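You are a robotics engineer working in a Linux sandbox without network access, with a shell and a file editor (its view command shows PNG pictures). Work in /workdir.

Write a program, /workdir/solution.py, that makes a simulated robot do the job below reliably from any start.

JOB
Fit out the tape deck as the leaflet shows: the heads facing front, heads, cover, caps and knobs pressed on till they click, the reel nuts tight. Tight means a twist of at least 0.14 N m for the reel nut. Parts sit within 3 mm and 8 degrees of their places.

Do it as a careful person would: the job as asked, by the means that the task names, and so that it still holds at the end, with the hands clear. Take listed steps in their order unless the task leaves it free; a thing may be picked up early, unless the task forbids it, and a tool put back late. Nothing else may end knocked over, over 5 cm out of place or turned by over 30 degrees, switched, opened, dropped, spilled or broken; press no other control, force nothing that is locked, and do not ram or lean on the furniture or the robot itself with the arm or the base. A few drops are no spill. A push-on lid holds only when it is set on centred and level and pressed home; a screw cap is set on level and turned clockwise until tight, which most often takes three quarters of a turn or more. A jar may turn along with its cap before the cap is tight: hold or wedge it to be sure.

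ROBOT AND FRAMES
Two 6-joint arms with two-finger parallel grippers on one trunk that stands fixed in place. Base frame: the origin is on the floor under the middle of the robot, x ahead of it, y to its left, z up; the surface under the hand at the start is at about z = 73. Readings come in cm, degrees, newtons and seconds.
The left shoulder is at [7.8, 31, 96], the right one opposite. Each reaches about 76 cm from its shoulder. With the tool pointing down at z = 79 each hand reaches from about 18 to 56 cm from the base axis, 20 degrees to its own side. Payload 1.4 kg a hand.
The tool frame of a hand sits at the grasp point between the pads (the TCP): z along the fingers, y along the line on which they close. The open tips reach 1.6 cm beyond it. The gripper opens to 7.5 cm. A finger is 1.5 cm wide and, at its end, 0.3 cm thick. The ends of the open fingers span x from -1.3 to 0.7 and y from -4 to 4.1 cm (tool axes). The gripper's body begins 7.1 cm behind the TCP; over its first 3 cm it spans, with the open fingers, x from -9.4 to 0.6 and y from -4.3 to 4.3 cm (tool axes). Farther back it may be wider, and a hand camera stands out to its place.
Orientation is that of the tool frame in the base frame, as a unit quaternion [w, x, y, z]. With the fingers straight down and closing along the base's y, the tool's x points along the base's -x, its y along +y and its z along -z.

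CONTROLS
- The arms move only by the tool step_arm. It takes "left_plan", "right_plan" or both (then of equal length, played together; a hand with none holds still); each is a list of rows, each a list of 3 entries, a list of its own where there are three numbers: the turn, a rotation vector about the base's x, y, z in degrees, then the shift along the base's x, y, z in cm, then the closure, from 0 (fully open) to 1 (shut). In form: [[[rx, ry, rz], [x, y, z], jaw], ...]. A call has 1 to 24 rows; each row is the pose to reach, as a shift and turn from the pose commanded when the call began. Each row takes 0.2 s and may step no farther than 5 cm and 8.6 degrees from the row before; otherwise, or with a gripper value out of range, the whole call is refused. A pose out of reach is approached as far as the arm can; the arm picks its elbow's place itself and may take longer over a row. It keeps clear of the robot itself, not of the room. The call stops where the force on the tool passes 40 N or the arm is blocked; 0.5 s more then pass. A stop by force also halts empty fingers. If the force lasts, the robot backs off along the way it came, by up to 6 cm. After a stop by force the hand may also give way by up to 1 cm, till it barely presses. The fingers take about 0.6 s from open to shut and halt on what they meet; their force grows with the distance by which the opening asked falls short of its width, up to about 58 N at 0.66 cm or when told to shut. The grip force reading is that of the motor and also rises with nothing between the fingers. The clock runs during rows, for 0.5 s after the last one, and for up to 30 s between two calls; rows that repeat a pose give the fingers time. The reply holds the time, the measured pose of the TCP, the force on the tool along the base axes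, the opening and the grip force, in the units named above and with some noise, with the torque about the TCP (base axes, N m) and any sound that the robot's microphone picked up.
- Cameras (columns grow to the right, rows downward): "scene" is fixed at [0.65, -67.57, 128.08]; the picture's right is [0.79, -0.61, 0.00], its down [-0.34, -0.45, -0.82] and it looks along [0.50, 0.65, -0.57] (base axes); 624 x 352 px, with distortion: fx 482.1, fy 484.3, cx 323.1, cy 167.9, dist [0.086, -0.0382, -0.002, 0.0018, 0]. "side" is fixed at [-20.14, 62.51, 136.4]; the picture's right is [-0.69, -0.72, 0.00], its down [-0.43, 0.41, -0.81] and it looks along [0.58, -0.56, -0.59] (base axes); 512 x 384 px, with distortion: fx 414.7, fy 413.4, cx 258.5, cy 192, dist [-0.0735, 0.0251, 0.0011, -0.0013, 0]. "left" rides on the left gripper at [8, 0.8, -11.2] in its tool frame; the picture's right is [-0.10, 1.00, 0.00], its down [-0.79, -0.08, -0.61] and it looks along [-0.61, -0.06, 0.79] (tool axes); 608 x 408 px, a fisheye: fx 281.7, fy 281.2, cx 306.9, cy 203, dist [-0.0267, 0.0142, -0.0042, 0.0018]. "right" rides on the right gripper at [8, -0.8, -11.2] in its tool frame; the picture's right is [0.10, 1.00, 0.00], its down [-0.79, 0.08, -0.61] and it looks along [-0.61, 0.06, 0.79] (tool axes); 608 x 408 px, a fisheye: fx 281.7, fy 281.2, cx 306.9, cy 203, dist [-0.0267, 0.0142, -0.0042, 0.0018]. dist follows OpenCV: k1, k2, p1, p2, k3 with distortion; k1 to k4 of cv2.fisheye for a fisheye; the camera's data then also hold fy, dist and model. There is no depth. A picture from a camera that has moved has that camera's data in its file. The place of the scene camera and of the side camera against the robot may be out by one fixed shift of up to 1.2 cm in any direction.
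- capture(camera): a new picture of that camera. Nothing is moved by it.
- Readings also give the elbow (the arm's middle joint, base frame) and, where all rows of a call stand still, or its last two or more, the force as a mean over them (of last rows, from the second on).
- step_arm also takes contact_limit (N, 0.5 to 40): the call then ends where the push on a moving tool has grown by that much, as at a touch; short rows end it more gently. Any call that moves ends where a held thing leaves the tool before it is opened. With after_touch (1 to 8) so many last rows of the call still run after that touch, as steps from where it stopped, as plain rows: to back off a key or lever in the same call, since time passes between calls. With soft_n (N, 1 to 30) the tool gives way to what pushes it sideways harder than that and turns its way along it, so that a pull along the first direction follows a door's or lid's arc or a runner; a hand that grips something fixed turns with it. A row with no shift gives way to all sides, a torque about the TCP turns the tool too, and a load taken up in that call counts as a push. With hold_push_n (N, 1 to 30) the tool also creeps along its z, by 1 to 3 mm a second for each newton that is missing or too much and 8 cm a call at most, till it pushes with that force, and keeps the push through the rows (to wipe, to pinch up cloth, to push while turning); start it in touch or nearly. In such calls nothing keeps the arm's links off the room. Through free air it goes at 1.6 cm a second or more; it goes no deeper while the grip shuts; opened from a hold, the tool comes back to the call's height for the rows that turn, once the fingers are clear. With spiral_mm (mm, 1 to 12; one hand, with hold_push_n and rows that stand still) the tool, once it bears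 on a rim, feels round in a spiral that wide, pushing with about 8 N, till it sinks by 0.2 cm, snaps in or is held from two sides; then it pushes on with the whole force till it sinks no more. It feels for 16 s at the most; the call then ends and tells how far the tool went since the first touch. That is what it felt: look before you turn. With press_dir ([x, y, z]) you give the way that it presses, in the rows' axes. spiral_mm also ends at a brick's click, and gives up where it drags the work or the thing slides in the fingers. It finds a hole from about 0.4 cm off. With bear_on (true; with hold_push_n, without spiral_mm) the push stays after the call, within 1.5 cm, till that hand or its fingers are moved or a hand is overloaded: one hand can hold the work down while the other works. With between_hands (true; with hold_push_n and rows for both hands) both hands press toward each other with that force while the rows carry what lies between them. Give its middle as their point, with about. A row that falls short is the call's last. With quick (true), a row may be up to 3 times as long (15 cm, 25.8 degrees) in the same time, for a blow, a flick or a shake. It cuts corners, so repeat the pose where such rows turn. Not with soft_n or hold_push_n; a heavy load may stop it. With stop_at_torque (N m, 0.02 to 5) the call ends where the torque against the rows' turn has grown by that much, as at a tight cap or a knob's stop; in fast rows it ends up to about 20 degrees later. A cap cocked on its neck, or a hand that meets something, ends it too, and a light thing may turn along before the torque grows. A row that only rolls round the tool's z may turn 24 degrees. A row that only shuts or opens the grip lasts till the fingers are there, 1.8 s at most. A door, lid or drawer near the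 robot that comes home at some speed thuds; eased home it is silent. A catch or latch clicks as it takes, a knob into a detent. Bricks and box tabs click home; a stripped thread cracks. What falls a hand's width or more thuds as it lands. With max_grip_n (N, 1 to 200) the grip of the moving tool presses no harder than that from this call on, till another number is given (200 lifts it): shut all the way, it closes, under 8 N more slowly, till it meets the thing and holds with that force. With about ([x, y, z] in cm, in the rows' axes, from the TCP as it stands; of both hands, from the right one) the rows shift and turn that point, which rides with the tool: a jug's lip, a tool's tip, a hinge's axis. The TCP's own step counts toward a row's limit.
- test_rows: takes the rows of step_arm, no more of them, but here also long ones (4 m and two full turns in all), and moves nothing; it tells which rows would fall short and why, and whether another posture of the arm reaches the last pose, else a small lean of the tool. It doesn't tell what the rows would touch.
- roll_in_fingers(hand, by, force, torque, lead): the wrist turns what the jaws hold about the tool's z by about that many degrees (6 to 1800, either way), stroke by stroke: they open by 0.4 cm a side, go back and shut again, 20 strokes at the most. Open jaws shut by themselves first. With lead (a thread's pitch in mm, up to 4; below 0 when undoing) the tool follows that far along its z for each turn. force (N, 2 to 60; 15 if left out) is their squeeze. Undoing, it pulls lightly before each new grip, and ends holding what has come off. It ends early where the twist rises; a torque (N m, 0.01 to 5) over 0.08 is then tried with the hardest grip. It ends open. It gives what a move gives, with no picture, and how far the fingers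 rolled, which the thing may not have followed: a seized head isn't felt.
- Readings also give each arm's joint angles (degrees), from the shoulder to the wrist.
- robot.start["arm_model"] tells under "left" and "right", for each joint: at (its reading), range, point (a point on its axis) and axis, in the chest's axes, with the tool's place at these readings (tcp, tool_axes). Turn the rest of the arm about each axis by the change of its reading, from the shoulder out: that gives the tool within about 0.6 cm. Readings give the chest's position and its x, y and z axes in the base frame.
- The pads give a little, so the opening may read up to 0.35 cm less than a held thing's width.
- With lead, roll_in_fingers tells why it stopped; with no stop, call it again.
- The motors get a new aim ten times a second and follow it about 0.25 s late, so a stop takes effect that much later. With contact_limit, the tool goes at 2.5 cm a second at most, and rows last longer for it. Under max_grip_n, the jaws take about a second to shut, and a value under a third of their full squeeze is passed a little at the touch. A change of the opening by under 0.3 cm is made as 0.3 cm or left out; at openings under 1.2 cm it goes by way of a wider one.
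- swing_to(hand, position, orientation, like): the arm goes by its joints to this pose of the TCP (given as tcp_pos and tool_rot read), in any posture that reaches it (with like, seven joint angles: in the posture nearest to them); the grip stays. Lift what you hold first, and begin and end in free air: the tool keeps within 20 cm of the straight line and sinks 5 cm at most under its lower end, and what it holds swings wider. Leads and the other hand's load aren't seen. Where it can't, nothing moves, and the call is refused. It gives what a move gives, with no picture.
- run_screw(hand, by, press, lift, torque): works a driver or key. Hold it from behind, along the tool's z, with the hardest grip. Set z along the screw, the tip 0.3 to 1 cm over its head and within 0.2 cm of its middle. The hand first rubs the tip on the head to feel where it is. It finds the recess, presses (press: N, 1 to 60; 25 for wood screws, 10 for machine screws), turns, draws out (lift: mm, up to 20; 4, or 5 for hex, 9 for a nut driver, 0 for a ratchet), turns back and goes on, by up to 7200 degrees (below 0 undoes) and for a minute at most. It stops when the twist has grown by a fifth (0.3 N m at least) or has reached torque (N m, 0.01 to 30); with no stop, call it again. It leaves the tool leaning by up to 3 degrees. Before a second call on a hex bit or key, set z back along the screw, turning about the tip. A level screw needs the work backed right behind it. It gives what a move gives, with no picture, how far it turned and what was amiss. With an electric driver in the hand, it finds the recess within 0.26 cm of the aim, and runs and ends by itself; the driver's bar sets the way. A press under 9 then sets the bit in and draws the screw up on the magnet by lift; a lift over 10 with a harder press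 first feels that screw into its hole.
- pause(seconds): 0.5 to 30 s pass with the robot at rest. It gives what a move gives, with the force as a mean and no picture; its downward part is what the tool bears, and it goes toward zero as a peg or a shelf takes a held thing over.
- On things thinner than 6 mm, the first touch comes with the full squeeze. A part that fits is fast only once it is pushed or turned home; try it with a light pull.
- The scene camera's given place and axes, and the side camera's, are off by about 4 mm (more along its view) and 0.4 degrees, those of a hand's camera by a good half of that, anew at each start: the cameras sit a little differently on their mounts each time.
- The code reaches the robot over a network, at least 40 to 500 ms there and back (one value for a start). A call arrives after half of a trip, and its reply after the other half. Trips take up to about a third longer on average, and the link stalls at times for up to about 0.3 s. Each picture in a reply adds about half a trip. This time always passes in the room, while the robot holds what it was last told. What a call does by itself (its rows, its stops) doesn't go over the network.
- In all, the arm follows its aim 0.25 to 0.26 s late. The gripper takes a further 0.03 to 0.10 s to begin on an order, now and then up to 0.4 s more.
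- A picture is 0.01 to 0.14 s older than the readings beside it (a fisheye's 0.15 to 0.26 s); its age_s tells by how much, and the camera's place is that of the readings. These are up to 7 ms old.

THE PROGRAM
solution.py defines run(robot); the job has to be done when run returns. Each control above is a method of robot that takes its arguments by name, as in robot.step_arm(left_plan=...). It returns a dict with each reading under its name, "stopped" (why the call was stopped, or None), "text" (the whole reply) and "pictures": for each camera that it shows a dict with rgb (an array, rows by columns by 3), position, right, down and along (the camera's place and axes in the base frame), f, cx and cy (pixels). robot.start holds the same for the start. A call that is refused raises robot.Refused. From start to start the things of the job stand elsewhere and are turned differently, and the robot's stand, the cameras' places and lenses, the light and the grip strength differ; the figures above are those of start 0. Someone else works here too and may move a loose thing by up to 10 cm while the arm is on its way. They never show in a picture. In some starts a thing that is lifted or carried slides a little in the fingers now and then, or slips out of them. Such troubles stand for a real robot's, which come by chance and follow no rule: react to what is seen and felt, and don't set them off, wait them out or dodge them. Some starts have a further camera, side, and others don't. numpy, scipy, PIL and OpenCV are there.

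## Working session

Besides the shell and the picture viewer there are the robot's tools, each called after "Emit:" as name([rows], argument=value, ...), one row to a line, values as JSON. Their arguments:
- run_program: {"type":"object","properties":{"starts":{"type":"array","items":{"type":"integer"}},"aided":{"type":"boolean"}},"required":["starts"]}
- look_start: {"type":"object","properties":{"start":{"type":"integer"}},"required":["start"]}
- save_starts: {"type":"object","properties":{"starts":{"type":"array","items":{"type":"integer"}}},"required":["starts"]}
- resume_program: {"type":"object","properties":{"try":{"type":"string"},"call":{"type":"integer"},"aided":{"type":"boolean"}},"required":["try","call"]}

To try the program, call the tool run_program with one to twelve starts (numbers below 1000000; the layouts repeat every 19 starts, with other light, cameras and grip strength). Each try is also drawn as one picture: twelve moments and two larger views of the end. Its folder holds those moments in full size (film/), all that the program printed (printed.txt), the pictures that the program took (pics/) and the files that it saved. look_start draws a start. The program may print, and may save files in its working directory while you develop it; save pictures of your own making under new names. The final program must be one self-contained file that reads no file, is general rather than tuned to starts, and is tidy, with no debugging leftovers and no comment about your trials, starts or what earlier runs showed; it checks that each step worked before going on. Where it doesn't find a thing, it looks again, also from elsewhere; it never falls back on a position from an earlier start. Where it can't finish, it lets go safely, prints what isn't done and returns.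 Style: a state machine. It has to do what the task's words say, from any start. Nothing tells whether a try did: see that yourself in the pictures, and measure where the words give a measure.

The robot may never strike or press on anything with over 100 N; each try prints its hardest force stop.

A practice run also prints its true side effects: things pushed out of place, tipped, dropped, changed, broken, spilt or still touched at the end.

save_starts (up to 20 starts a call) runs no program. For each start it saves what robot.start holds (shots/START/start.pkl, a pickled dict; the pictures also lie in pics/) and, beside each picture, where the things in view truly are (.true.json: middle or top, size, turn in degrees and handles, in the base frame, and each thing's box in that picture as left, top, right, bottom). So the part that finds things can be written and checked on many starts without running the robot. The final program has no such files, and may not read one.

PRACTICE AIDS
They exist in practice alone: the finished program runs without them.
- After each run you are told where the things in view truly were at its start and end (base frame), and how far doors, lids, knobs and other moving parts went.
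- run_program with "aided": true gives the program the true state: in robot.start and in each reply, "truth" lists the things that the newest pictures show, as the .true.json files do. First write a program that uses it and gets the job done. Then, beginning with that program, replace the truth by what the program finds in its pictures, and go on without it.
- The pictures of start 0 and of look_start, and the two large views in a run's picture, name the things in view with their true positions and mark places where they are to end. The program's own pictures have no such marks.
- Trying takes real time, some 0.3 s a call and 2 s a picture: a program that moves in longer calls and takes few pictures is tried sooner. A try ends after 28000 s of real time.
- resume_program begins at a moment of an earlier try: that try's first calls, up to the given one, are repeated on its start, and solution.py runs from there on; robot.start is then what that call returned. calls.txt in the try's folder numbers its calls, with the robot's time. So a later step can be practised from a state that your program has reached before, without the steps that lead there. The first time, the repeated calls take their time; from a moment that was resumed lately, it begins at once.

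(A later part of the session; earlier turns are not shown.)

```bash
cd /workdir; cat src/i_planning.py
```

```text
# ---------------------------------------------------------------------------------------------- room to move

# The table and the mat are sunk a little here, since the fingers have to come near them.
ROOM = Thing('room', Shape(blocks=[(*TABLE_X, *TABLE_Y, -5, TABLE_Z - 0.3), (*MAT.blocks[0, :2].ravel(), -5, -0.3),
                                   (-60, -52.0, -4, 40, -5, 90), (-60, -50.5, -4, 4, -5, 90), (-30, 30, 20, 40, -5, 27)], step=50), np.eye(4))
TRUNK = Shape([(5.5, 78, 101, 6, y) for y in (-30, 30)], [(-9, 16, -42, 42, 78, 88)], step=50)  # in the base frame
BULK = Shape(blocks=[(-9.4, 10.2, -4.3, 4.3, -24, -6), (-6.4, 0.7, -4.6, 4.6, -6, 1.5)], step=50)  # of a hand, in its tool's frame
REEL_ROOM = Shape([(6.6, -0.3, 1.9)], step=50)  # what is left to a reel on its stand, which tips at a touch
LOWEST_CORNERS = np.array([(0.7, 0, 1.55), (-0.45, 0, 1.55), (-9.4, 0, -6.6), (10.5, 0, -11.1)])


def balls(points, radius):
    points = np.reshape(points, (-1, 3))
    return np.c_[points, np.full(len(points), radius)]


def finger_balls():
    """Small balls along the faces of a finger whose inner face is at y = 0."""
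    parts = []
    for (a, b), step in zip(itertools.pairwise(np.array(FINGER)), (0.35, 0.7, 1.0)):
        for z, far, inner, outer in a + np.outer(spread(0, 1, step / (a[0] - b[0])), b - a):
            parts.append(balls(grid(spread(far, FINGER_NEAR, step), (inner, outer), (z,)), 0.25 * (step - 0.35)))
    return np.vstack(parts)


FINGER_BALLS = finger_balls()
PALM_BALLS = np.vstack([balls(grid(spread(-8.7, 0, 1.25), spread(-3.6, 3.6, 1.2), (-7.2, -8.4, -9.6)), 0.9),
                        balls(grid(spread(-2, 7.5, 1.0), (-0.6, 0.6), (-12.6,)), 1.0),
                        balls(grid((8.0, 9.5), (-1.3, 0, 1.3), (-12.1, -13.0)), 1.0), balls(grid((-4.4,), (0,), (-12, -14.5, -17)), 3.4)])


def arm_balls(arm, q, opening):
    """Balls that fill the hand and the forearm at some joint angles, as rows of a place in the world and a radius."""
    tool, points, _ = arm.calibration.frames(q)
    finger = FINGER_BALLS + (0, opening / 2, 0, 0)
    hand, wrist = np.vstack([finger, finger * (1, -1, 1, 1), PALM_BALLS]), apply(tool, (-4.4, 0, -16.6))
    return np.vstack([np.c_[apply(tool, hand[:, :3]), hand[:, 3]], balls(wrist + 5.5 * unit(points[4] - wrist), 3.8),
                      balls(points[3], 4.5), balls(np.linspace(points[2], points[3], 6), 3.5)])


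def clearance(filling, things, most=2.0):
    """The gap between a set of balls and the nearest of the things, up to a most."""
    for thing in things:
        near = filling[length(filling[:, :3] - thing.centre) < thing.shape.radius + filling[:, 3] + most]
        if len(near):
            most = min(most, (thing.distances(near[:, :3]) - near[:, 3]).min())
    return most


def obstacles(arm, *but):
    things = [t for t in arm.bench.things + arm.bench.unseen if t not in but]
    things = [Thing('reel', REEL_ROOM, t.pose) if t.kind is REELS and stand_under(t) else t for t in things]
    return things + [ROOM, Thing('trunk', TRUNK, arm.calibration.base())]


def other_hand(arm, lift=0.0):
    return [Thing('hand', BULK, pose(lift * EZ) @ other.tool) for other in arm.bench.arms if other is not arm]


def strain(arm, tools):
    """How awkward each of an array of tool poses is for an arm; infinite where it can't take it."""
    q, room = arm.calibration.joints(tools)
    wrist = np.degrees(q[:, 4:] - arm.calibration.kinematics.limits[4:].mean(1)) / (75, 130)
    return np.where(room > 1.5, np.interp(room, (1.5, 4, 10), (2.5, 0.7, 0)) + 0.7 * length(wrist) ** 2, np.inf)


def way_to(arm, tool, load=None):
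    """Joint angles through which the arm gets to a tool pose clear of all things, as low as may be, or None.

    The load is what the hand holds, as a thing whose pose is given in the tool's frame.
    """
    things, opening = obstacles(arm) + other_hand(arm), max(arm.opening, (1 - arm.closure) * FULL_OPENING)
    kinematics = arm.calibration.kinematics

    def gap(q):
        carried = [balls(apply(arm.calibration.frames(q)[0] @ load.pose, load.shape.skin), 0)] if load else []
        return clearance(np.vstack([arm_balls(arm, q, opening), *carried]), things)

    def raised(q, height):
        at, points, axes = kinematics.forward(q)
        slope = cross(axes[1], at[:3, 3] - points[1])[2]
        return tuple(np.clip(np.add(q, (0, height / slope, 0, 0, 0, 0)), *(kinematics.limits + (DEGREE, -DEGREE)).T))

    def margin(q, most):
        at = kinematics.forward(q)[0]
        return min([most] + [0.8 * free - 0.1 + 0.1 * most * length(difference(at, end) * LEVERS) for end, free in ends])

    @functools.cache
    def clear(a, b, most):
        steps = np.linspace(a, b, 2 + int(abs(np.subtract(b, a)).max() / (3.5 * DEGREE)))[1:]
        return all(gap(q) > margin(q, most) for q in [*steps[2::4], *steps])

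    start, goal = map(tuple, kinematics.solve([arm.reading, arm.calibration.reading(tool)])[0])
    ends = [(kinematics.forward(q)[0], gap(q)) for q in (start, goal)]
    rises = sorted(itertools.product((1, 4, 9, 15), repeat=2), key=sum)
    for way in [[goal]] + [[raised(start, a), raised(goal, b), goal] for a, b in rises]:
        if all(clear(a, b, 1.5) for a, b in reversed(list(itertools.pairwise([start, *way])))):
            return np.array(way)
    limits = kinematics.limits + np.outer((2, 2, 2, 2, 4, 2), (DEGREE, -DEGREE))
    limits[2, 0] = 35 * DEGREE
    ways = (explore(start, goal, limits, functools.partial(clear, most=most)) for most in (1.5, 0.6))
    return next((np.array(way) for way in ways if way), None)


def explore(start, goal, limits, clear):
    """Corners of a way between two sets of joint angles, found by growing a tree of clear steps from each; or None."""
    random, trees = np.random.default_rng(0), [{start: [start]}, {goal: [goal]}]
    for count in range(600):
        tree, other = trees[::1 if count % 2 else -1]
        root = list(tree)[random.integers(len(tree))]
        aim = np.array(next(iter(other))) - root
        step = random.normal(0, random.uniform(3, 14) * DEGREE, 6) * (0.7, 0.7, 1, 1.5, 1.5, 1.5) + aim * random.uniform(0, 0.5, 6) * (count % 3 > 0)
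        corner = tuple(np.clip(root + step, *limits.T))
        if clear(root, corner):
            tree[corner] = tree[root] + [corner]
            nearest = min(other, key=lambda q: length(np.subtract(q, corner)))
            if clear(corner, nearest):
                corners, way = (tree[corner] + other[nearest][::-1])[::1 if count % 2 else -1], [start]
                while way[-1] != goal:
                    ahead = corners[corners.index(way[-1]) + 1:]
                    way.append(next((q for q in ahead[:0:-1] if clear(way[-1], q)), ahead[0]))
                return way[1:]
    return None


def easiest(arm, tools, costs, opening, gap, things):
    """Those of an array of tool poses that an arm can take with a gap to the things, the cheapest first."""
    costs = costs + strain(arm, tools)
    for k in np.argsort(costs)[:200]:
        if np.isfinite(costs[k]) and clearance(arm_balls(arm, arm.calibration.joints(tools[k])[0][0], opening), things) > gap:
            yield tools[k]


def viewpoint(arm, place, distance, unlike=(), screens=(), slant=20):
    """A tool pose from which the arm's camera sees a place past some screens, and otherwise than from some eye points, or None."""
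    tools, costs, eye = [], [], arm.calibration.mount[:3, 3]
    for swivel, tilt, lean in itertools.product(range(-80, 81, 20), range(-30, 41, 10), (-25, 0, 25)):
        axes = hand_axes(heading(place - arm.foot) + swivel, tilt) @ turn(EX, lean)
        back = axes @ unit(np.array([0.33, 0, -1]))
        cost = ((angle_between(back, EZ) - slant) / 18) ** 2 + abs(lean) / 50
        cost += sum(4 * math.exp(-(angle_between(back, other - place) / 22) ** 2) for other in unlike)
        for farther in (0, 3, 6, 10, 15):
            tools.append(pose(place + (distance + farther) * back - axes @ eye, axes))
            costs.append(cost + 0.22 * farther)
    around = place + circle(0.9, 0, 1)[:, :3]
    clear = easiest(arm, np.array(tools), costs, FULL_OPENING, 1.6, obstacles(arm) + (other_hand(arm) + other_hand(arm, 4.0)) * bool(screens))
    rated = [(sum(t.hides(apply(tool, eye), around, 0.1).mean() for t in screens) + 0.005 * k, tool)
             for k, tool in zip(range(40 if screens else 1), clear)]
    return min([*rated, (0.7, None)], key=first)[1]


# ---------------------------------------------------------------------------------------------- planning grasps

PLAY = 0.8  # by how much the fingers open wider than a part, at the least
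SWEEP_ROOM = 0.5  # what the hand's body needs beside it to draw a head over its slot
RISE = 3.5  # how far hand and part move away from a place before they travel
BITES = [((0.1, 0, 1.05), 0.0), ((0.35, 0, 1.25), 0.15), ((0.1, 0, 1.5), 0.5), ((0.0, 0, 1.8), 1.3)]  # a part's middle in the tool's frame, and its cost


@dataclass
class Grasp:
    tool: np.ndarray  # in the part's frame
    width: float
    cost: float


def pinches(middle, closing, width, angles, cost=0.0):
    """Grasps that close along an axis through a point, from directions round that axis."""
    start = -EZ if closing[2] == 0 else EX
    axes = [turn(closing, angle) @ np.c_[cross(closing, start), closing, start] for angle in angles]
    return [Grasp(pose(middle - r @ bite, r), width, cost + extra) for r in axes for bite, extra in BITES]


@functools.cache
def grasps_of(kind):
    shape, all_round = kind.shape, range(0, 360, 10)
    if shape is REEL:
        return [Grasp(pose((-5.6, 0, 0.6), np.c_[side * EY, side * EZ, EX]), 1.2, 0.0) for side in (-1, 1)]
    if shape is HEAD:
        sides = [((0, 0, 0.95), EX, 1.96, 0.0), ((0, -0.2, 0.98), EY, 1.97, 0.4), ((0, 0, 0.655), EZ, 2.61, 1.0)]
        return [g for middle, axis, width, cost in sides for sign in (-1, 1) for g in pinches(middle, sign * axis, width, all_round, cost)]
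    if shape is COVER:
        return [g for sign in (-1, 1) for g in pinches((0, 0, 2.1), sign * EY, 3.18, all_round)]
    radius = shape.high[0]
    ends = [z for r, z0, z1, _, _ in shape.drums if r > radius - 0.05 for z in (z0, z1)]
    return pinches((0, 0, (min(ends) + max(ends)) / 2), EY, 2 * radius, all_round)


@dataclass
class Site:
    """A place where a part is or may be put, with the poses that are as good as one another there."""
    part: Thing
    rise: float = 0.0  # how far it has to go straight up to come free
    seat: 'Seat' = None
    tilts: tuple = (0,)  # of a reel
    drops: tuple = (0,)  # from how far above it may be let slide into place

    def __post_init__(self):
        kind, at = self.part.kind, self.part.pose
        spins = np.arange(0, 360, 5 if kind is REELS else 15) if kind.round else (0,)
        flips = (0, 180) if kind.reversible and not self.seat and kind is not REELS else (0,)
        choices = list(itertools.product(spins, flips, self.tilts, self.drops))
        self.poses = np.array([at @ pose(drop * EZ, turn(EZ, spin)) @ moved(np.eye(4), spin=flip * DEGREE * EX, about=kind.shape.centre)
                               @ moved(np.eye(4), spin=tilt * DEGREE * EY, about=(0, 0, 0.6) if self.seat else (-STAND.high[0], 0, 0))
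                               for spin, flip, tilt, drop in choices])
        self.costs = np.array([(tilt / 9) ** 2 * (4 if self.seat else 1) + 0.5 * drop for _, _, tilt, drop in choices])
        self.floor = at[2, 3] if at[2, 2] > 0.99 and self.rise else apply(at, kind.shape.skin)[:, 2].min()


@dataclass
class Stop:
    """How a hand stands at a site, and by which shifts it comes and goes there, empty and loaded."""
    site: Site
    pose: np.ndarray  # the part's
    tool: np.ndarray
    opening: float
    empty_way: list
    loaded_way: list
    cost: float


@dataclass
class Leg:
    """One carry of a part."""
    arm: Arm
    grasp: Grasp
    start: Stop
    end: Stop


def rough_costs(arm, site, grasps):
    """What each pose of a site (rows) with each grasp (columns) costs, but for the things around."""
    tools = site.poses[:, None] @ np.array([g.tool for g in grasps])
    costs, tools = np.full(tools.shape[:2], np.inf), tools.reshape(-1, 4, 4)
    if site.part.kind is REELS:
        extra = np.zeros(len(tools))
    else:
        heights = (tools[:, 2, :3] @ LOWEST_CORNERS.T + tools[:, 2, 3:]) - site.floor
        tilts = np.degrees(np.arctan2(-tools[:, 2, 0], -tools[:, 2, 2]))
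        extra = np.interp(heights[:, :2].min(1), (0.15, 0.35), (0.8, 0)) + 3 * abs(tools[:, 2, 1]) + ((tilts - 12) / 50) ** 2
        extra += np.interp(tilts, (40, 60), (0, 3)) * (site.seat is not None and site.part.shape is HEAD)
        overhang = 2.5 if site.seat else 4.5 * (site.floor > PLATE_Z - 0.3)
        extra[(heights[:, :2].min(1) < 0.15) | (heights.min(1) < -overhang) | (abs(tools[:, 2, 1]) > 0.2)] = np.inf
    fit = np.isfinite(extra)
    if fit.any():
        costs.ravel()[fit] = extra[fit] + np.maximum(strain(arm, tools[fit]), 0.8 * strain(arm, pose(max(RISE, site.rise + 1) * EZ) @ tools[fit]))
    return costs + site.costs[:, None]


def tightness(gap):
    return np.interp(gap, (-0.2, 0.1, 0.3, 0.6), (7, 2, 0.6, 0), left=np.inf)


def stop_at(arm, site, at, grasp, part):
    """Works out the room that a hand has at a site where it holds the part at a pose, and its ways there."""
    tool, things = at @ grasp.tool, obstacles(arm, part)
    q, own = arm.calibration.joints(tool)[0][0], Thing(part.name, part.shape, at)
    empty, loaded = arm_balls(arm, q, grasp.width + PLAY), np.vstack([arm_balls(arm, q, grasp.width), balls(apply(at, part.shape.skin), 0)])
    gap = clearance(empty, things)
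    if site.seat and part.shape is HEAD:
        gap = min(gap, clearance(empty[2 * len(FINGER_BALLS):], things) - SWEEP_ROOM)
    if gap < -0.2:
        return Stop(site, at, tool, 0, [], [], np.inf)
    things, here = [t for t in things if clearance(loaded, [t], 9) < 9], strain(arm, tool)[0]

    def best(ways, filling, own):
        rated = []
        for way in ways:
            shifts = [s for a, b in itertools.pairwise([0 * EZ, *way]) for s in np.linspace(a, b, 4)[1:] if length(s) > 0.9]
            gaps = [min(clearance(filling + (*s, 0), things, 0.6), clearance(filling + (*s, 0), own, 0.4) + 0.25) for s in shifts]
            cost = tightness(min(gaps)) + 0.3 * bool(rated) + 0.4 * max(strain(arm, np.array([pose(s) @ tool for s in way])).max() - here, 0)
            rated.append((cost, way))
            if cost < 0.7:
                break
        return min(rated, key=first)

    slants = [[RISE * (EZ + 0.4 * side)] for side in (0 * EX, EX, -EX, -EY, EY)]
    back = unit(tool[:3, 2] * (-1, -1, 0))
    empty_ways = [[3 * back, 3 * back + RISE * EZ], [3 * back + EZ]] if part.kind is REELS else [slants[0], [RISE * unit(EZ - 2 * tool[:3, 2])], *slants[1:]]
    empty_cost, empty_way = best(empty_ways, empty, [own] * (part.kind is not REELS))
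    if site.rise:
        loaded_cost, loaded_way = 0, [max(RISE * (site.seat is None), site.rise + 1) * EZ]
    else:
        loaded_cost, loaded_way = best(slants, loaded, [])
    wider = max(more for more in (0, 0.4, 0.8) if clearance(arm_balls(arm, q, grasp.width + PLAY + more), things) > min(gap, 0.5) - 0.01)
    opening = grasp.width + PLAY + wider + 1.2 * (part.kind is REELS and not site.seat)
    return Stop(site, at, tool, min(opening, FULL_OPENING), empty_way, loaded_way, max(tightness(gap), empty_cost, loaded_cost) + 0.3 * (0.8 - wider))


def route(arms, part, sites, shunned):
    """The cheapest carries from the first site to the second, by way of any of the others, and their cost.

    Tool poses like the shunned ones, which have failed before, cost more.
    """
    grasps, stops = grasps_of(part.kind), {}
    costs = [np.array([rough_costs(arm, site, grasps) + 0.25 for arm in arms]) for site in sites]
    for site, cost in zip(sites[:2], costs):
        tools = site.poses[:, None] @ np.array([g.tool for g in grasps])
        for tool in shunned:
            cost += 1.5 * np.exp(-np.sum((tools - tool)[..., :3, :] ** 2 * (4, 4, 4, 0.1), axis=(2, 3)))
    least, own = np.array([c.min(1) for c in costs]), np.array([g.cost for g in grasps]) + 2.5
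    for _ in range(500):
        to_go = np.where(np.arange(len(sites)) == 1, 0, np.inf)
        for _ in range(3 if len(sites) > 2 else 1):
            arrivals = least + to_go[:, None, None]
            departures = least + arrivals.min(0) + own
            to_go = np.minimum(to_go, departures.min((1, 2)))
        if not np.isfinite(to_go[0]):
            break
        keys, here = [], 0
        while here != 1 and len(keys) < 8:
            a, g = np.unravel_index(np.argmin(departures[here]), least.shape[1:])
            there = np.argmin(arrivals[:, a, g])
            keys, here = keys + [(s, a, np.argmin(costs[s][a, :, g]), g) for s in (here, there)], there
        if here == 1 and all(key in stops for key in keys):
            return [Leg(arms[k[1]], grasps[k[3]], stops[k], stops[end]) for k, end in zip(keys[::2], keys[1::2])], to_go[0]
        for s, a, v, g in set(keys) - set(stops):
            stop = stops[s, a, v, g] = stop_at(arms[a], sites[s], sites[s].poses[v], grasps[g], part)
            costs[s][a, v, g] += stop.cost - 0.25
            least[s, a, g] = costs[s][a, :, g].min()
    return None, np.inf


def free_sites(bench, part, apart):
    """Sites on the mat and on the deck's plate, so far apart, where a part can be put down to be taken anew."""
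    kind, size = part.kind, min(part.shape.high[:2])
    places = grid(spread(-40, 40, 1), spread(-12, 12, 1), (0,)).reshape(-1, 3)
    places[:, 2] = floor_heights(places, bench.deck)
    things = [t for t in bench.things if t is not part]
    rims = abs(abs(apply(inverse(bench.deck.pose), places)[:, :2]) - DECK.high[:2])
    free = np.min([t.distances(places + 1.3 * EZ) if t is not bench.deck else POSTS_ONLY.distances(apply(inverse(t.pose), places + 1.3 * EZ))
                   for t in things], axis=0)
    free = np.minimum(free, np.where(places[:, 2] > 0, rims.min(1) + 1.5, bench.deck.distances(places)))
    spots = []
    for k in np.argsort(-free):
        if free[k] > size + 2 and len(spots) < 72 / apart and all(length(places[k] - other) > apart for other in spots):
            spots.append(places[k])
    undersides = {HEAD: (EX, -EX, EY), COVER: (-EZ, EY)}.get(part.shape, (-EZ,) + (EX,) * int(part.pose[2, 2] < -0.5 and not kind.reversible))
    sites = []
    for spot, underside in itertools.product(spots, undersides):
        for direction in (0,) if kind.round and underside[2] else range(0, 360, 30):
            lying = Thing(part.name, part.shape, resting(part.shape, underside, spot, spot[2], direction), kind)
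            skin = apply(lying.pose, part.shape.skin)
            if (floor_heights(skin, bench.deck) == spot[2]).all() and clearance(balls(skin + 1.5 * EZ, 0), things) > 1:
                sites.append(Site(lying))
    return sites


def site_of(part):
    """The site where a loose part is."""
    return Site(part, rise=(3.5 if part.kind is REELS else 1.0) * bool(stand_under(part)), tilts=(2, 5, 8, 11, 14) if part.kind is REELS else (0,))


def pull_for(bench, part, goal):
    """The shift along the mat that best frees an upright part which stands too near a reel to be taken well; else None."""
    def carries(shift):
        return route(bench.arms, part, [Site(Thing(part.name, part.shape, pose(shift) @ part.pose, part.kind)), goal], [])

    away = min([(part.centre - t.centre) * (1, 1, 0) for t in bench.parts if t.kind is REELS], key=length, default=99 * EX)
    if length(away) > 11.5 or part.pose[2, 2] < 0.99:
        return None
    legs, cost = carries(0 * EX)
    if legs and legs[0].start.cost < 1.2:
        return None
    skin, things = apply(part.pose, part.shape.skin) + 0.2 * EZ, [t for t in bench.things if t is not part]
    shifts = [far * turn(EZ, angle) @ unit(away) for angle in range(-60, 61, 30) for far in (2.3, 3.5)]
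    shifts = [shift for shift in shifts if clearance(balls(skin + np.array([[0.5 * shift], [shift]]), 0), things) > 0.7]
    return min([(cost - 1, None)] + [(carries(shift)[1] + 0.1 * length(shift), shift) for shift in shifts], key=first)[1]


def touch_pose(arm, part, point, pull=0 * EX):
    """A tool pose in which the shut fingers' lowest edge is on a point of a part's top, with room for a pull; or None."""
    choices, things = list(itertools.product(range(0, 360, 15), range(20, 51, 5))), obstacles(arm, part)
    tools = np.array([pose(point + 0.4 * EZ, hand_axes(*choice)) @ pose(-LOWEST_CORNERS[0]) for choice in choices])
    for tool in easiest(arm, tools, [tilt / 40 for _, tilt in choices], 0, 0.5, things):
        if list(easiest(arm, (pose(pull) @ tool)[None], 0, 0, 0.5, things)):
            return pose(-0.4 * EZ) @ tool
    return None


def plan(bench, part, start, goal, shunned):
    """The carries that take a part from one site to another, or None."""
    legs, cost = route(bench.arms, part, [start, goal], shunned)
    for apart, too_dear in ((6, 7), (2, 20)):
        if cost > too_dear and part.kind is not REELS:
            legs, cost = min((legs, cost), route(bench.arms, part, [start, goal, *free_sites(bench, part, apart)], shunned), key=lambda found: found[1])
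    note('plan', part.name, round(cost, 1), [(l.arm.side, l.grasp.width, describe(l.start), describe(l.end)) for l in legs or []])  # dev
    return legs


# ---------------------------------------------------------------------------------------------- the leaflet

@dataclass(eq=False)
class Seat:
    """Where a part belongs on the deck."""
    name: str
    kind: Kind
    place: tuple  # x, y and z in the deck's frame
    entry: float  # how far above that the part meets its post or slot
    clicks: bool = False
    done: bool = False

    def pose(self, bench):
        return bench.deck.pose @ pose(self.place)

    def site(self, bench):
        options = dict(tilts=(0, 2, 4), drops=(0.2, 0.7, 1.2)) if self.kind is REELS else {}
        return Site(Thing(self.name, self.kind.shape, self.pose(bench), self.kind), self.entry, self, **options)


def leaflet():
    """The steps in their order; within a step the order is free."""
    sides, roller_posts = ('left', 'right'), {'pinch': PINCH_POST, 'left guide': GUIDE_POSTS[0], 'right guide': GUIDE_POSTS[1]}
    return [[Seat(kind.name, kind, (*slot, 0.8), 0.65, True) for kind, slot in zip(HEADS, SLOTS)],
            [Seat('capstan sleeve', SLEEVES, (*CAPSTAN, 0.4), 1.8)],
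            [Seat(f'{name} roller', PINCH_ROLLERS if name == 'pinch' else GUIDE_ROLLERS, (*post, 0.3 if name == 'pinch' else 0.4), 2.8)
             for name, post in roller_posts.items()],
            [Seat(f'cap of the {name} roller', CAPS, (*post, 2.05), 1.15, True) for name, post in roller_posts.items()],
            [Seat('head cover', COVERS, (*SLOTS[1], 0), 1.8, True)],
            [Seat(f'knob {k + 1}', KNOBS, (*post, 0.4), 1.1, True) for k, post in enumerate(KNOB_POSTS)],
            [Seat(f'{side} reel table', REEL_TABLES, (*at, 0.3), 4.4) for side, at in zip(sides, SPINDLES)],
            [Seat(f'{name} reel', REELS, (*at, 1.9), 2.8) for name, at in zip(('full', 'empty'), SPINDLES)],
            [Seat(f'{side} reel nut', NUTS, (*at, 3.1), 1.6) for side, at in zip(sides, SPINDLES)]]
```

```bash
cd /workdir; cat dev/pics.py dev/crop.py dev/dv.py; cat src/d_pictures.py
```

```text
"""pics.py run calls... : montage of captures into v/a.png"""
import sys; sys.path.insert(0,'/workdir/dev')
import lib,numpy as np,cv2
c=lib.calls(sys.argv[1]); I=[]
for n in sys.argv[2:]:
    n=int(n); im=np.asarray(lib.unpack(c[n][2])['pictures'][c[n][1]['camera']]['rgb'])[...,::-1].copy(); cv2.putText(im,str(n),(5,25),0,.8,(255,255,255),2); I.append(im)
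w=2 if len(I)<=4 else 3
while len(I)%w: I.append(0*I[0])
cv2.imwrite('/workdir/v/a.png',np.vstack([np.hstack(I[k:k+w]) for k in range(0,len(I),w)]))
"""crop.py run x0 y0 x1 y1 scale calls... : montage of crops of captures into v/a.png"""
import sys; sys.path.insert(0,'/workdir/dev')
import lib,numpy as np,cv2
c=lib.calls(sys.argv[1]); I=[]; x0,y0,x1,y1,s=map(int,sys.argv[2:7])
for n in sys.argv[7:]:
    n=int(n); im=np.asarray(lib.unpack(c[n][2])['pictures'][c[n][1]['camera']]['rgb'])[y0:y1,x0:x1,::-1].copy(); im=cv2.resize(im,None,fx=s,fy=s,interpolation=cv2.INTER_CUBIC); cv2.putText(im,str(n),(5,25),0,.8,(255,255,255),2); I.append(im)
w=2 if len(I)<=4 else 3
while len(I)%w: I.append(0*I[0])
cv2.imwrite('/workdir/v/a.png',np.vstack([np.hstack(I[k:k+w]) for k in range(0,len(I),w)]))
"""helpers to look into a recorded run"""
import sys; sys.path.insert(0,'/workdir/dev')
import runner,lib,cv2,numpy as np
from mont import mont
m=runner.module(lambda *a:print(*map(runner.fmt,a))); globals().update({k:v for k,v in vars(m).items() if not k.startswith('__')})
class Replay:
    class Refused(Exception): pass
    def __init__(s,run,n): s.c=lib.calls(run); s.n=n; s.start=lib.unpack(s.c[0][2])
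    def __getattr__(s,name):
        def call(**kw):
            s.n+=1; assert s.c[s.n][0]==name,(s.n,name,s.c[s.n][0]); return lib.unpack(s.c[s.n][2])
        return call
def job_at(run,n):
    """the job at the last checkpoint at or before call n, with a replaying robot"""
    k,name,data=[c for c in runner.checkpoints(run) if c[0]<=n][-1]; r=Replay(run,k); job,_=runner.loads(m,data,r); job.state=m.State[name]; return job
def view_at(run,n,job=None):
    """job, arm and the (model-placed) view of capture n"""
    job=job or job_at(run,n-1); r=job.robot; o=r.c[n][2]; side=r.c[n][1]['camera']
    for a in job.bench.arms:
        last=[c[2] for c in r.c[:n] if f'{a.side}_plan' in c[1]]
        if last: a.note(last[-1])
    arm=[a for a in job.bench.arms if a.side==side][0]; r.n=n-1
    return job,arm,arm.picture()
def img(v): return v.colour[...,::-1].clip(0,255).astype('u1').copy()
def dots(im,px,col,k=2):
    for x,y in px:
        if np.isfinite(x) and abs(x)<2000 and abs(y)<2000: cv2.circle(im,(int(round((x+.5)*k-.5)),int(round((y+.5)*k-.5))),1,col,-1)
def big(v,k=2,gain=1.): return cv2.resize((img(v)*float(gain)).clip(0,255).astype('u1'),None,fx=k,fy=k,interpolation=cv2.INTER_CUBIC)
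def crop(v,c,h,n=260,things=(),gain=1.):
    z=unit(c-v.eye); x=unit(cross(z,EZ)); y=cross(z,x); g=np.linspace(-h,h,n)
    im=(sample(v.colour,v.pixels(c+g[None,:,None]*x+g[:,None,None]*y))[...,::-1]*gain).clip(0,255).astype('u1').copy()
    for t in things:
        P=seen_edges(t.shape,t.pose,v,())[:,:3]-v.eye; P=P*(length(c-v.eye)/(P@z))[:,None]
        for a,b in zip(P@x,P@y): cv2.circle(im,(int((a+h)/2/h*(n-1)),int((b+h)/2/h*(n-1))),1,(0,255,0),-1)
    return im
class Halt(Exception): pass
def upto(run,n):
    """replays the job up to just before call n"""
    job=job_at(run,n-1); r=job.robot; real=Replay.__getattr__
    def ga(s,name):
        f=real(s,name)
        def g(**kw):
            if s.n==n-1: raise Halt
            return f(**kw)
        return g
    Replay.__getattr__=ga; nt=m.note; m.note=lambda *a:None
    try:
        while True: job.state=getattr(job,job.state.value)()
    except Halt: pass
    Replay.__getattr__=real; m.note=nt; return job


# ---------------------------------------------------------------------------------------------- pictures

def sample(image, pixels):
    """An image's values at fractional pixels, given in an array of any shape."""
    flat = np.reshape(pixels, (-1, 2)).astype(np.float32)
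    padded = np.vstack([flat, np.zeros((-len(flat) % 1024 + 1024, 2), np.float32)]).reshape(-1, 1024, 2)
    values = cv2.remap(image, padded, None, cv2.INTER_LINEAR).reshape(-1, *image.shape[2:])
    return values[:len(flat)].reshape(pixels.shape[:-1] + image.shape[2:])


def doubled(directions):
    """Directions in a picture with their angles doubled, so that opposite ones are the same."""
    x, y = directions.T
    return np.c_[x * x - y * y, 2 * x * y]


class View:
    """A hand camera's picture, with the poses of the camera and the hand."""

    def __init__(self, picture, camera, tool, fingers):
        self.camera, self.tool, self.fingers = camera, tool, fingers
        self.focal = np.array([picture['f'], picture['fy']])
        self.middle = np.array([picture['cx'], picture['cy']])
        self.lens = np.r_[picture['dist'][3::-1], 1.0]
        rgb = np.asarray(picture['rgb'])
        self.colour = cv2.GaussianBlur(rgb.astype(np.float32), (0, 0), 0.6)
        rows, columns = np.nonzero(cv2.blur(rgb.max(2), (5, 5)) > 25)
        rim = np.percentile(np.hypot(columns - self.middle[0], rows - self.middle[1]), 99.95)
        lit = np.zeros(rgb.shape[:2], np.uint8)
        cv2.circle(lit, tuple(int(c) for c in self.middle), int(rim) - 3, 1, -1)
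        self.lit = cv2.erode(lit, np.ones((7, 7), np.uint8), borderValue=0)
        self.grains, self.muted, self.white = {}, np.zeros((*rgb.shape[:2], 2), np.float32), np.zeros(3)
        self.placed = False  # by the marks that it shows
        self.trusted = True  # unless those marks aren't where they should be

    @property
    def eye(self):
        return self.camera[:3, 3]

    @property
    def hand(self):
        return Thing('hand', self.fingers, self.tool)

    def in_hand(self):
        """The same view with the tool's frame for its world."""
        view = copy.copy(self)
        view.camera, view.tool = inverse(self.tool) @ self.camera, np.eye(4)
        return view

    def pixels(self, points):
        x = (points - self.eye) @ self.camera[:3, :3]
        off_axis = np.hypot(x[..., 0], x[..., 1]) + 1e-9
        angle = np.arctan2(off_axis, x[..., 2])
        return x[..., :2] * (angle * np.polyval(self.lens, np.minimum(angle, 1.5) ** 2) / off_axis)[..., None] * self.focal + self.middle

    def rays(self, pixels):
        m = (pixels - self.middle) / self.focal
        bent = np.linalg.norm(m, axis=-1, keepdims=True) + 1e-9
        angle = bent
        for _ in range(5):
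            angle = bent / np.polyval(self.lens, np.minimum(angle, 1.5) ** 2)
        return np.concatenate([m * np.sin(angle) / bent, np.cos(angle)], axis=-1) @ self.camera[:3, :3].T

    def shows(self, points, things=(), margin=0.12):
        """Which points lie in the picture, hidden neither by the hand nor by one of the things."""
        shown = sample(self.lit, self.pixels(points)) > 0
        for thing, grown in [(self.hand, margin)] + [(t, -0.03) for t in self.blockers(points[shown], things)]:
            shown[shown] = ~thing.hides(self.eye, points[shown], grown)
        return shown

    def blockers(self, points, things):
        """Those of the things that may stand in the way to some of the points."""
        if not len(things) or not len(points):
            return []
        centres, radii = np.array([t.centre for t in things]) - self.eye, np.array([t.shape.radius for t in things])
        ahead = centres @ unit(points - self.eye).T
        in_line = length(centres) ** 2 - ahead.max(1).clip(0) ** 2 < radii ** 2
        return list(itertools.compress(things, in_line & (length(centres) - radii < length(points - self.eye).max())))

    def tints(self, points):
        """The colours at points, against the mat's."""
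        return self.tints_at(self.pixels(points))

    def tints_at(self, pixels):
        return np.log(sample(self.colour, pixels) + 10) @ TINTS.T - self.white

    def shifted(self, points, shifts):
        """About where some points that lie close together show, for each of several shifts of them all."""
        middle = points.mean(0)
        return self.pixels(points) + (self.pixels(middle + shifts) - self.pixels(middle))[:, None]

    def crossings(self, edges):
        """Where edges lie in the picture, and their directions there."""
        pixels = self.pixels(edges[:, :3])
        return pixels, unit(self.pixels(edges[:, :3] + 0.02 * edges[:, 3:6]) - pixels)

    def match(self, edges, reach):
        """Looks across each edge, so many pixels to either side, for its true place in the picture.

        Rows of six look for any change of colour. Rows of ten also name the mix of red, green and blue that is
        higher on the edge's left, and whether it is a thin line. Returns the normals of the planes through the
        eye in which the edges were found, and a weight for each, which is zero where there was none.
        """
        pixels, along = self.crossings(edges)
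        across = np.c_[along[:, 1], -along[:, 0]]
        steps = np.arange(-reach - 2.5, reach + 2.6, 0.5)
        line = pixels[:, None] + steps[:, None] * across[:, None]
        profile = sum(sample(self.colour, line + a * along[:, None]) for a in (-1, 0, 1)) / 3
        brightness = profile.mean((1, 2))[:, None] + 25
        if edges.shape[1] == 6:
            response = length(profile[:, 6:-2] - profile[:, 2:-6]) / 1.7
        else:
            p = np.einsum('nkc,nc->nk', profile, edges[:, 6:9])
            response = np.where(edges[:, 9:] > 0, 1.4 * (2 * p[:, 4:-4] - p[:, :-8] - p[:, 8:]), p[:, 6:-2] - p[:, 2:-6])
        before, here, after = (response[:, k:k + response.shape[1] - 2] / brightness for k in range(3))
        steps = steps[5:-5]
        peaks = np.where((here >= before) & (here >= after) & (here > 0.05), np.minimum(here, 0.3) + 0.1 * here, 0)
        best = np.arange(len(edges)), np.argmax(peaks * np.exp(-0.5 * (steps / reach) ** 2), axis=1)
        shift = steps[best[1]] + 0.25 * (before - after)[best] / np.minimum((before - 2 * here + after)[best], -1e-6)
        found = pixels + shift.clip(-reach - 1, reach + 1)[:, None] * across
        return unit(cross(self.rays(found), edges[:, 3:6])), np.minimum(1, peaks[best] / 0.15)

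    def misfit(self, points, normals):
        """How many pixels points lie off their planes, and how that changes per cm of their motion."""
        offset = points - self.eye
        slope = normals * (self.focal[0] / length(offset))[:, None]
        return np.sum(slope * offset, axis=1), slope

    def mute(self, edges):
        """Takes edges that are known to be there out of the grain."""
        edges = edges[self.shows(edges[:, :3])]
        ends = [self.pixels(edges[:, :3] + side * edges[:, 3:6]) for side in (-0.35, 0.35)]
        for a, b, direction in zip(*np.round(ends).astype(int), doubled(unit(ends[1] - ends[0]))):
            cv2.line(self.muted, a, b, direction, 4)

    def grain(self, blur):
        """The direction of the picture's edges as a field of doubled angles, of length 0 (no edge) to 1."""
        if blur not in self.grains:
            image = np.sqrt(cv2.GaussianBlur(self.colour, (0, 0), 0.5) + 10)
            gx, gy = (cv2.Sobel(image, -1, *d, scale=1 / 8) for d in ((1, 0), (0, 1)))
            xx, yy, xy = (gx * gx).mean(2), (gy * gy).mean(2), (gx * gy).mean(2)
            field = np.dstack([yy - xx, -2 * xy]) / (xx + yy + 0.15 ** 2)[..., None]
            field *= 1 - np.sum(unit(field) * self.muted, axis=2, keepdims=True).clip(0) ** 4
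            self.grains[blur] = cv2.GaussianBlur(field, (0, 0), blur) if blur else field
        return self.grains[blur]

    def corners(self):
        """How many edges of different directions meet about each pixel."""
        strength = length(self.grain(0))
        return cv2.GaussianBlur(strength ** 2, (0, 0), 8) - length(cv2.GaussianBlur(self.grain(0) * strength[..., None], (0, 0), 8))

    def support(self, edges, shifts, blur):
        """How well the picture bears out edges, summed over them, for each of several shifts of the whole."""
        return np.einsum('snc,nc->s', sample(self.grain(blur), self.shifted(edges[:, :3], shifts)), doubled(self.crossings(edges)[1]))


def robust_weights(misfit, scale):
    return 1 / (1 + (misfit / scale) ** 2) ** 2 / scale ** 2


def seen_edges(shape, at, view, things):
    edges = placed(at, shape.outline(apply(inverse(at), view.eye)))
    return edges[view.shows(edges[:, :3], things)]


def support(shape, at, views, things=(), shifts=NO_SHIFT, blur=0):
    """How well the views bear out a shape at a pose (0 to 1), for each shift. What is barely in sight gets little."""
    total, count = np.zeros(len(shifts)), 0
    for view in views:
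        edges = seen_edges(shape, at, view, things)
        if len(edges):
            total += view.support(edges, shifts, blur)
            count += len(edges)
    return total / (count + 15)


def refine(shape, at, views, freedom, things=(), reaches=(2.5, 1.5, 1.5), expected=None):
    """Fits a shape's pose to its edges in the views.

    The columns of freedom are the ways in which the pose may differ from the expected one: shifts and spins about
    the shape's middle, each of the size that is to be reckoned with.
    """
    expected = at if expected is None else expected
    pivot = apply(expected, shape.centre)

    def pose_at(amounts):
        motion = freedom @ amounts
        return moved(expected, motion[:3], motion[3:], pivot)

    amounts = np.linalg.pinv(freedom) @ np.r_[apply(at, shape.centre) - pivot, difference(at, expected)[3:]]
    for reach in reaches:
        at, matches = pose_at(amounts), []
        for view in views:
            edges = seen_edges(shape, at, view, things)
            if len(edges):
                matches.append((view, apply(inverse(at), edges[:, :3]), *view.match(edges, reach)))
        for scale in np.geomspace(max(0.5, reach / 2), 0.5, 4):
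            at, information, pull = pose_at(amounts), np.eye(len(amounts)), -amounts
            for view, own, normals, weights in matches:
                points = apply(at, own)
                misfit, slope = view.misfit(points, normals)
                jacobian = np.c_[slope, cross(points - apply(at, shape.centre), slope)] @ freedom
                weighted = jacobian.T * weights * robust_weights(misfit, scale) * 0.25
                information, pull = information + weighted @ jacobian, pull - weighted @ misfit
            amounts = amounts + np.linalg.solve(information, pull)
    return pose_at(amounts)


def freedom_of(shifts=(), spins=()):
    """The matrix for refine from shifts (cm) and spins (rotation vectors in degrees)."""
    return np.array([np.r_[s, 0, 0, 0] for s in shifts] + [np.r_[0, 0, 0, np.radians(s)] for s in spins]).T
```

```bash
cd /workdir; python dev/crop.py 020_start2022 200 130 420 310 2 353 376 399 402 414 421
```

```text
(no output)
```

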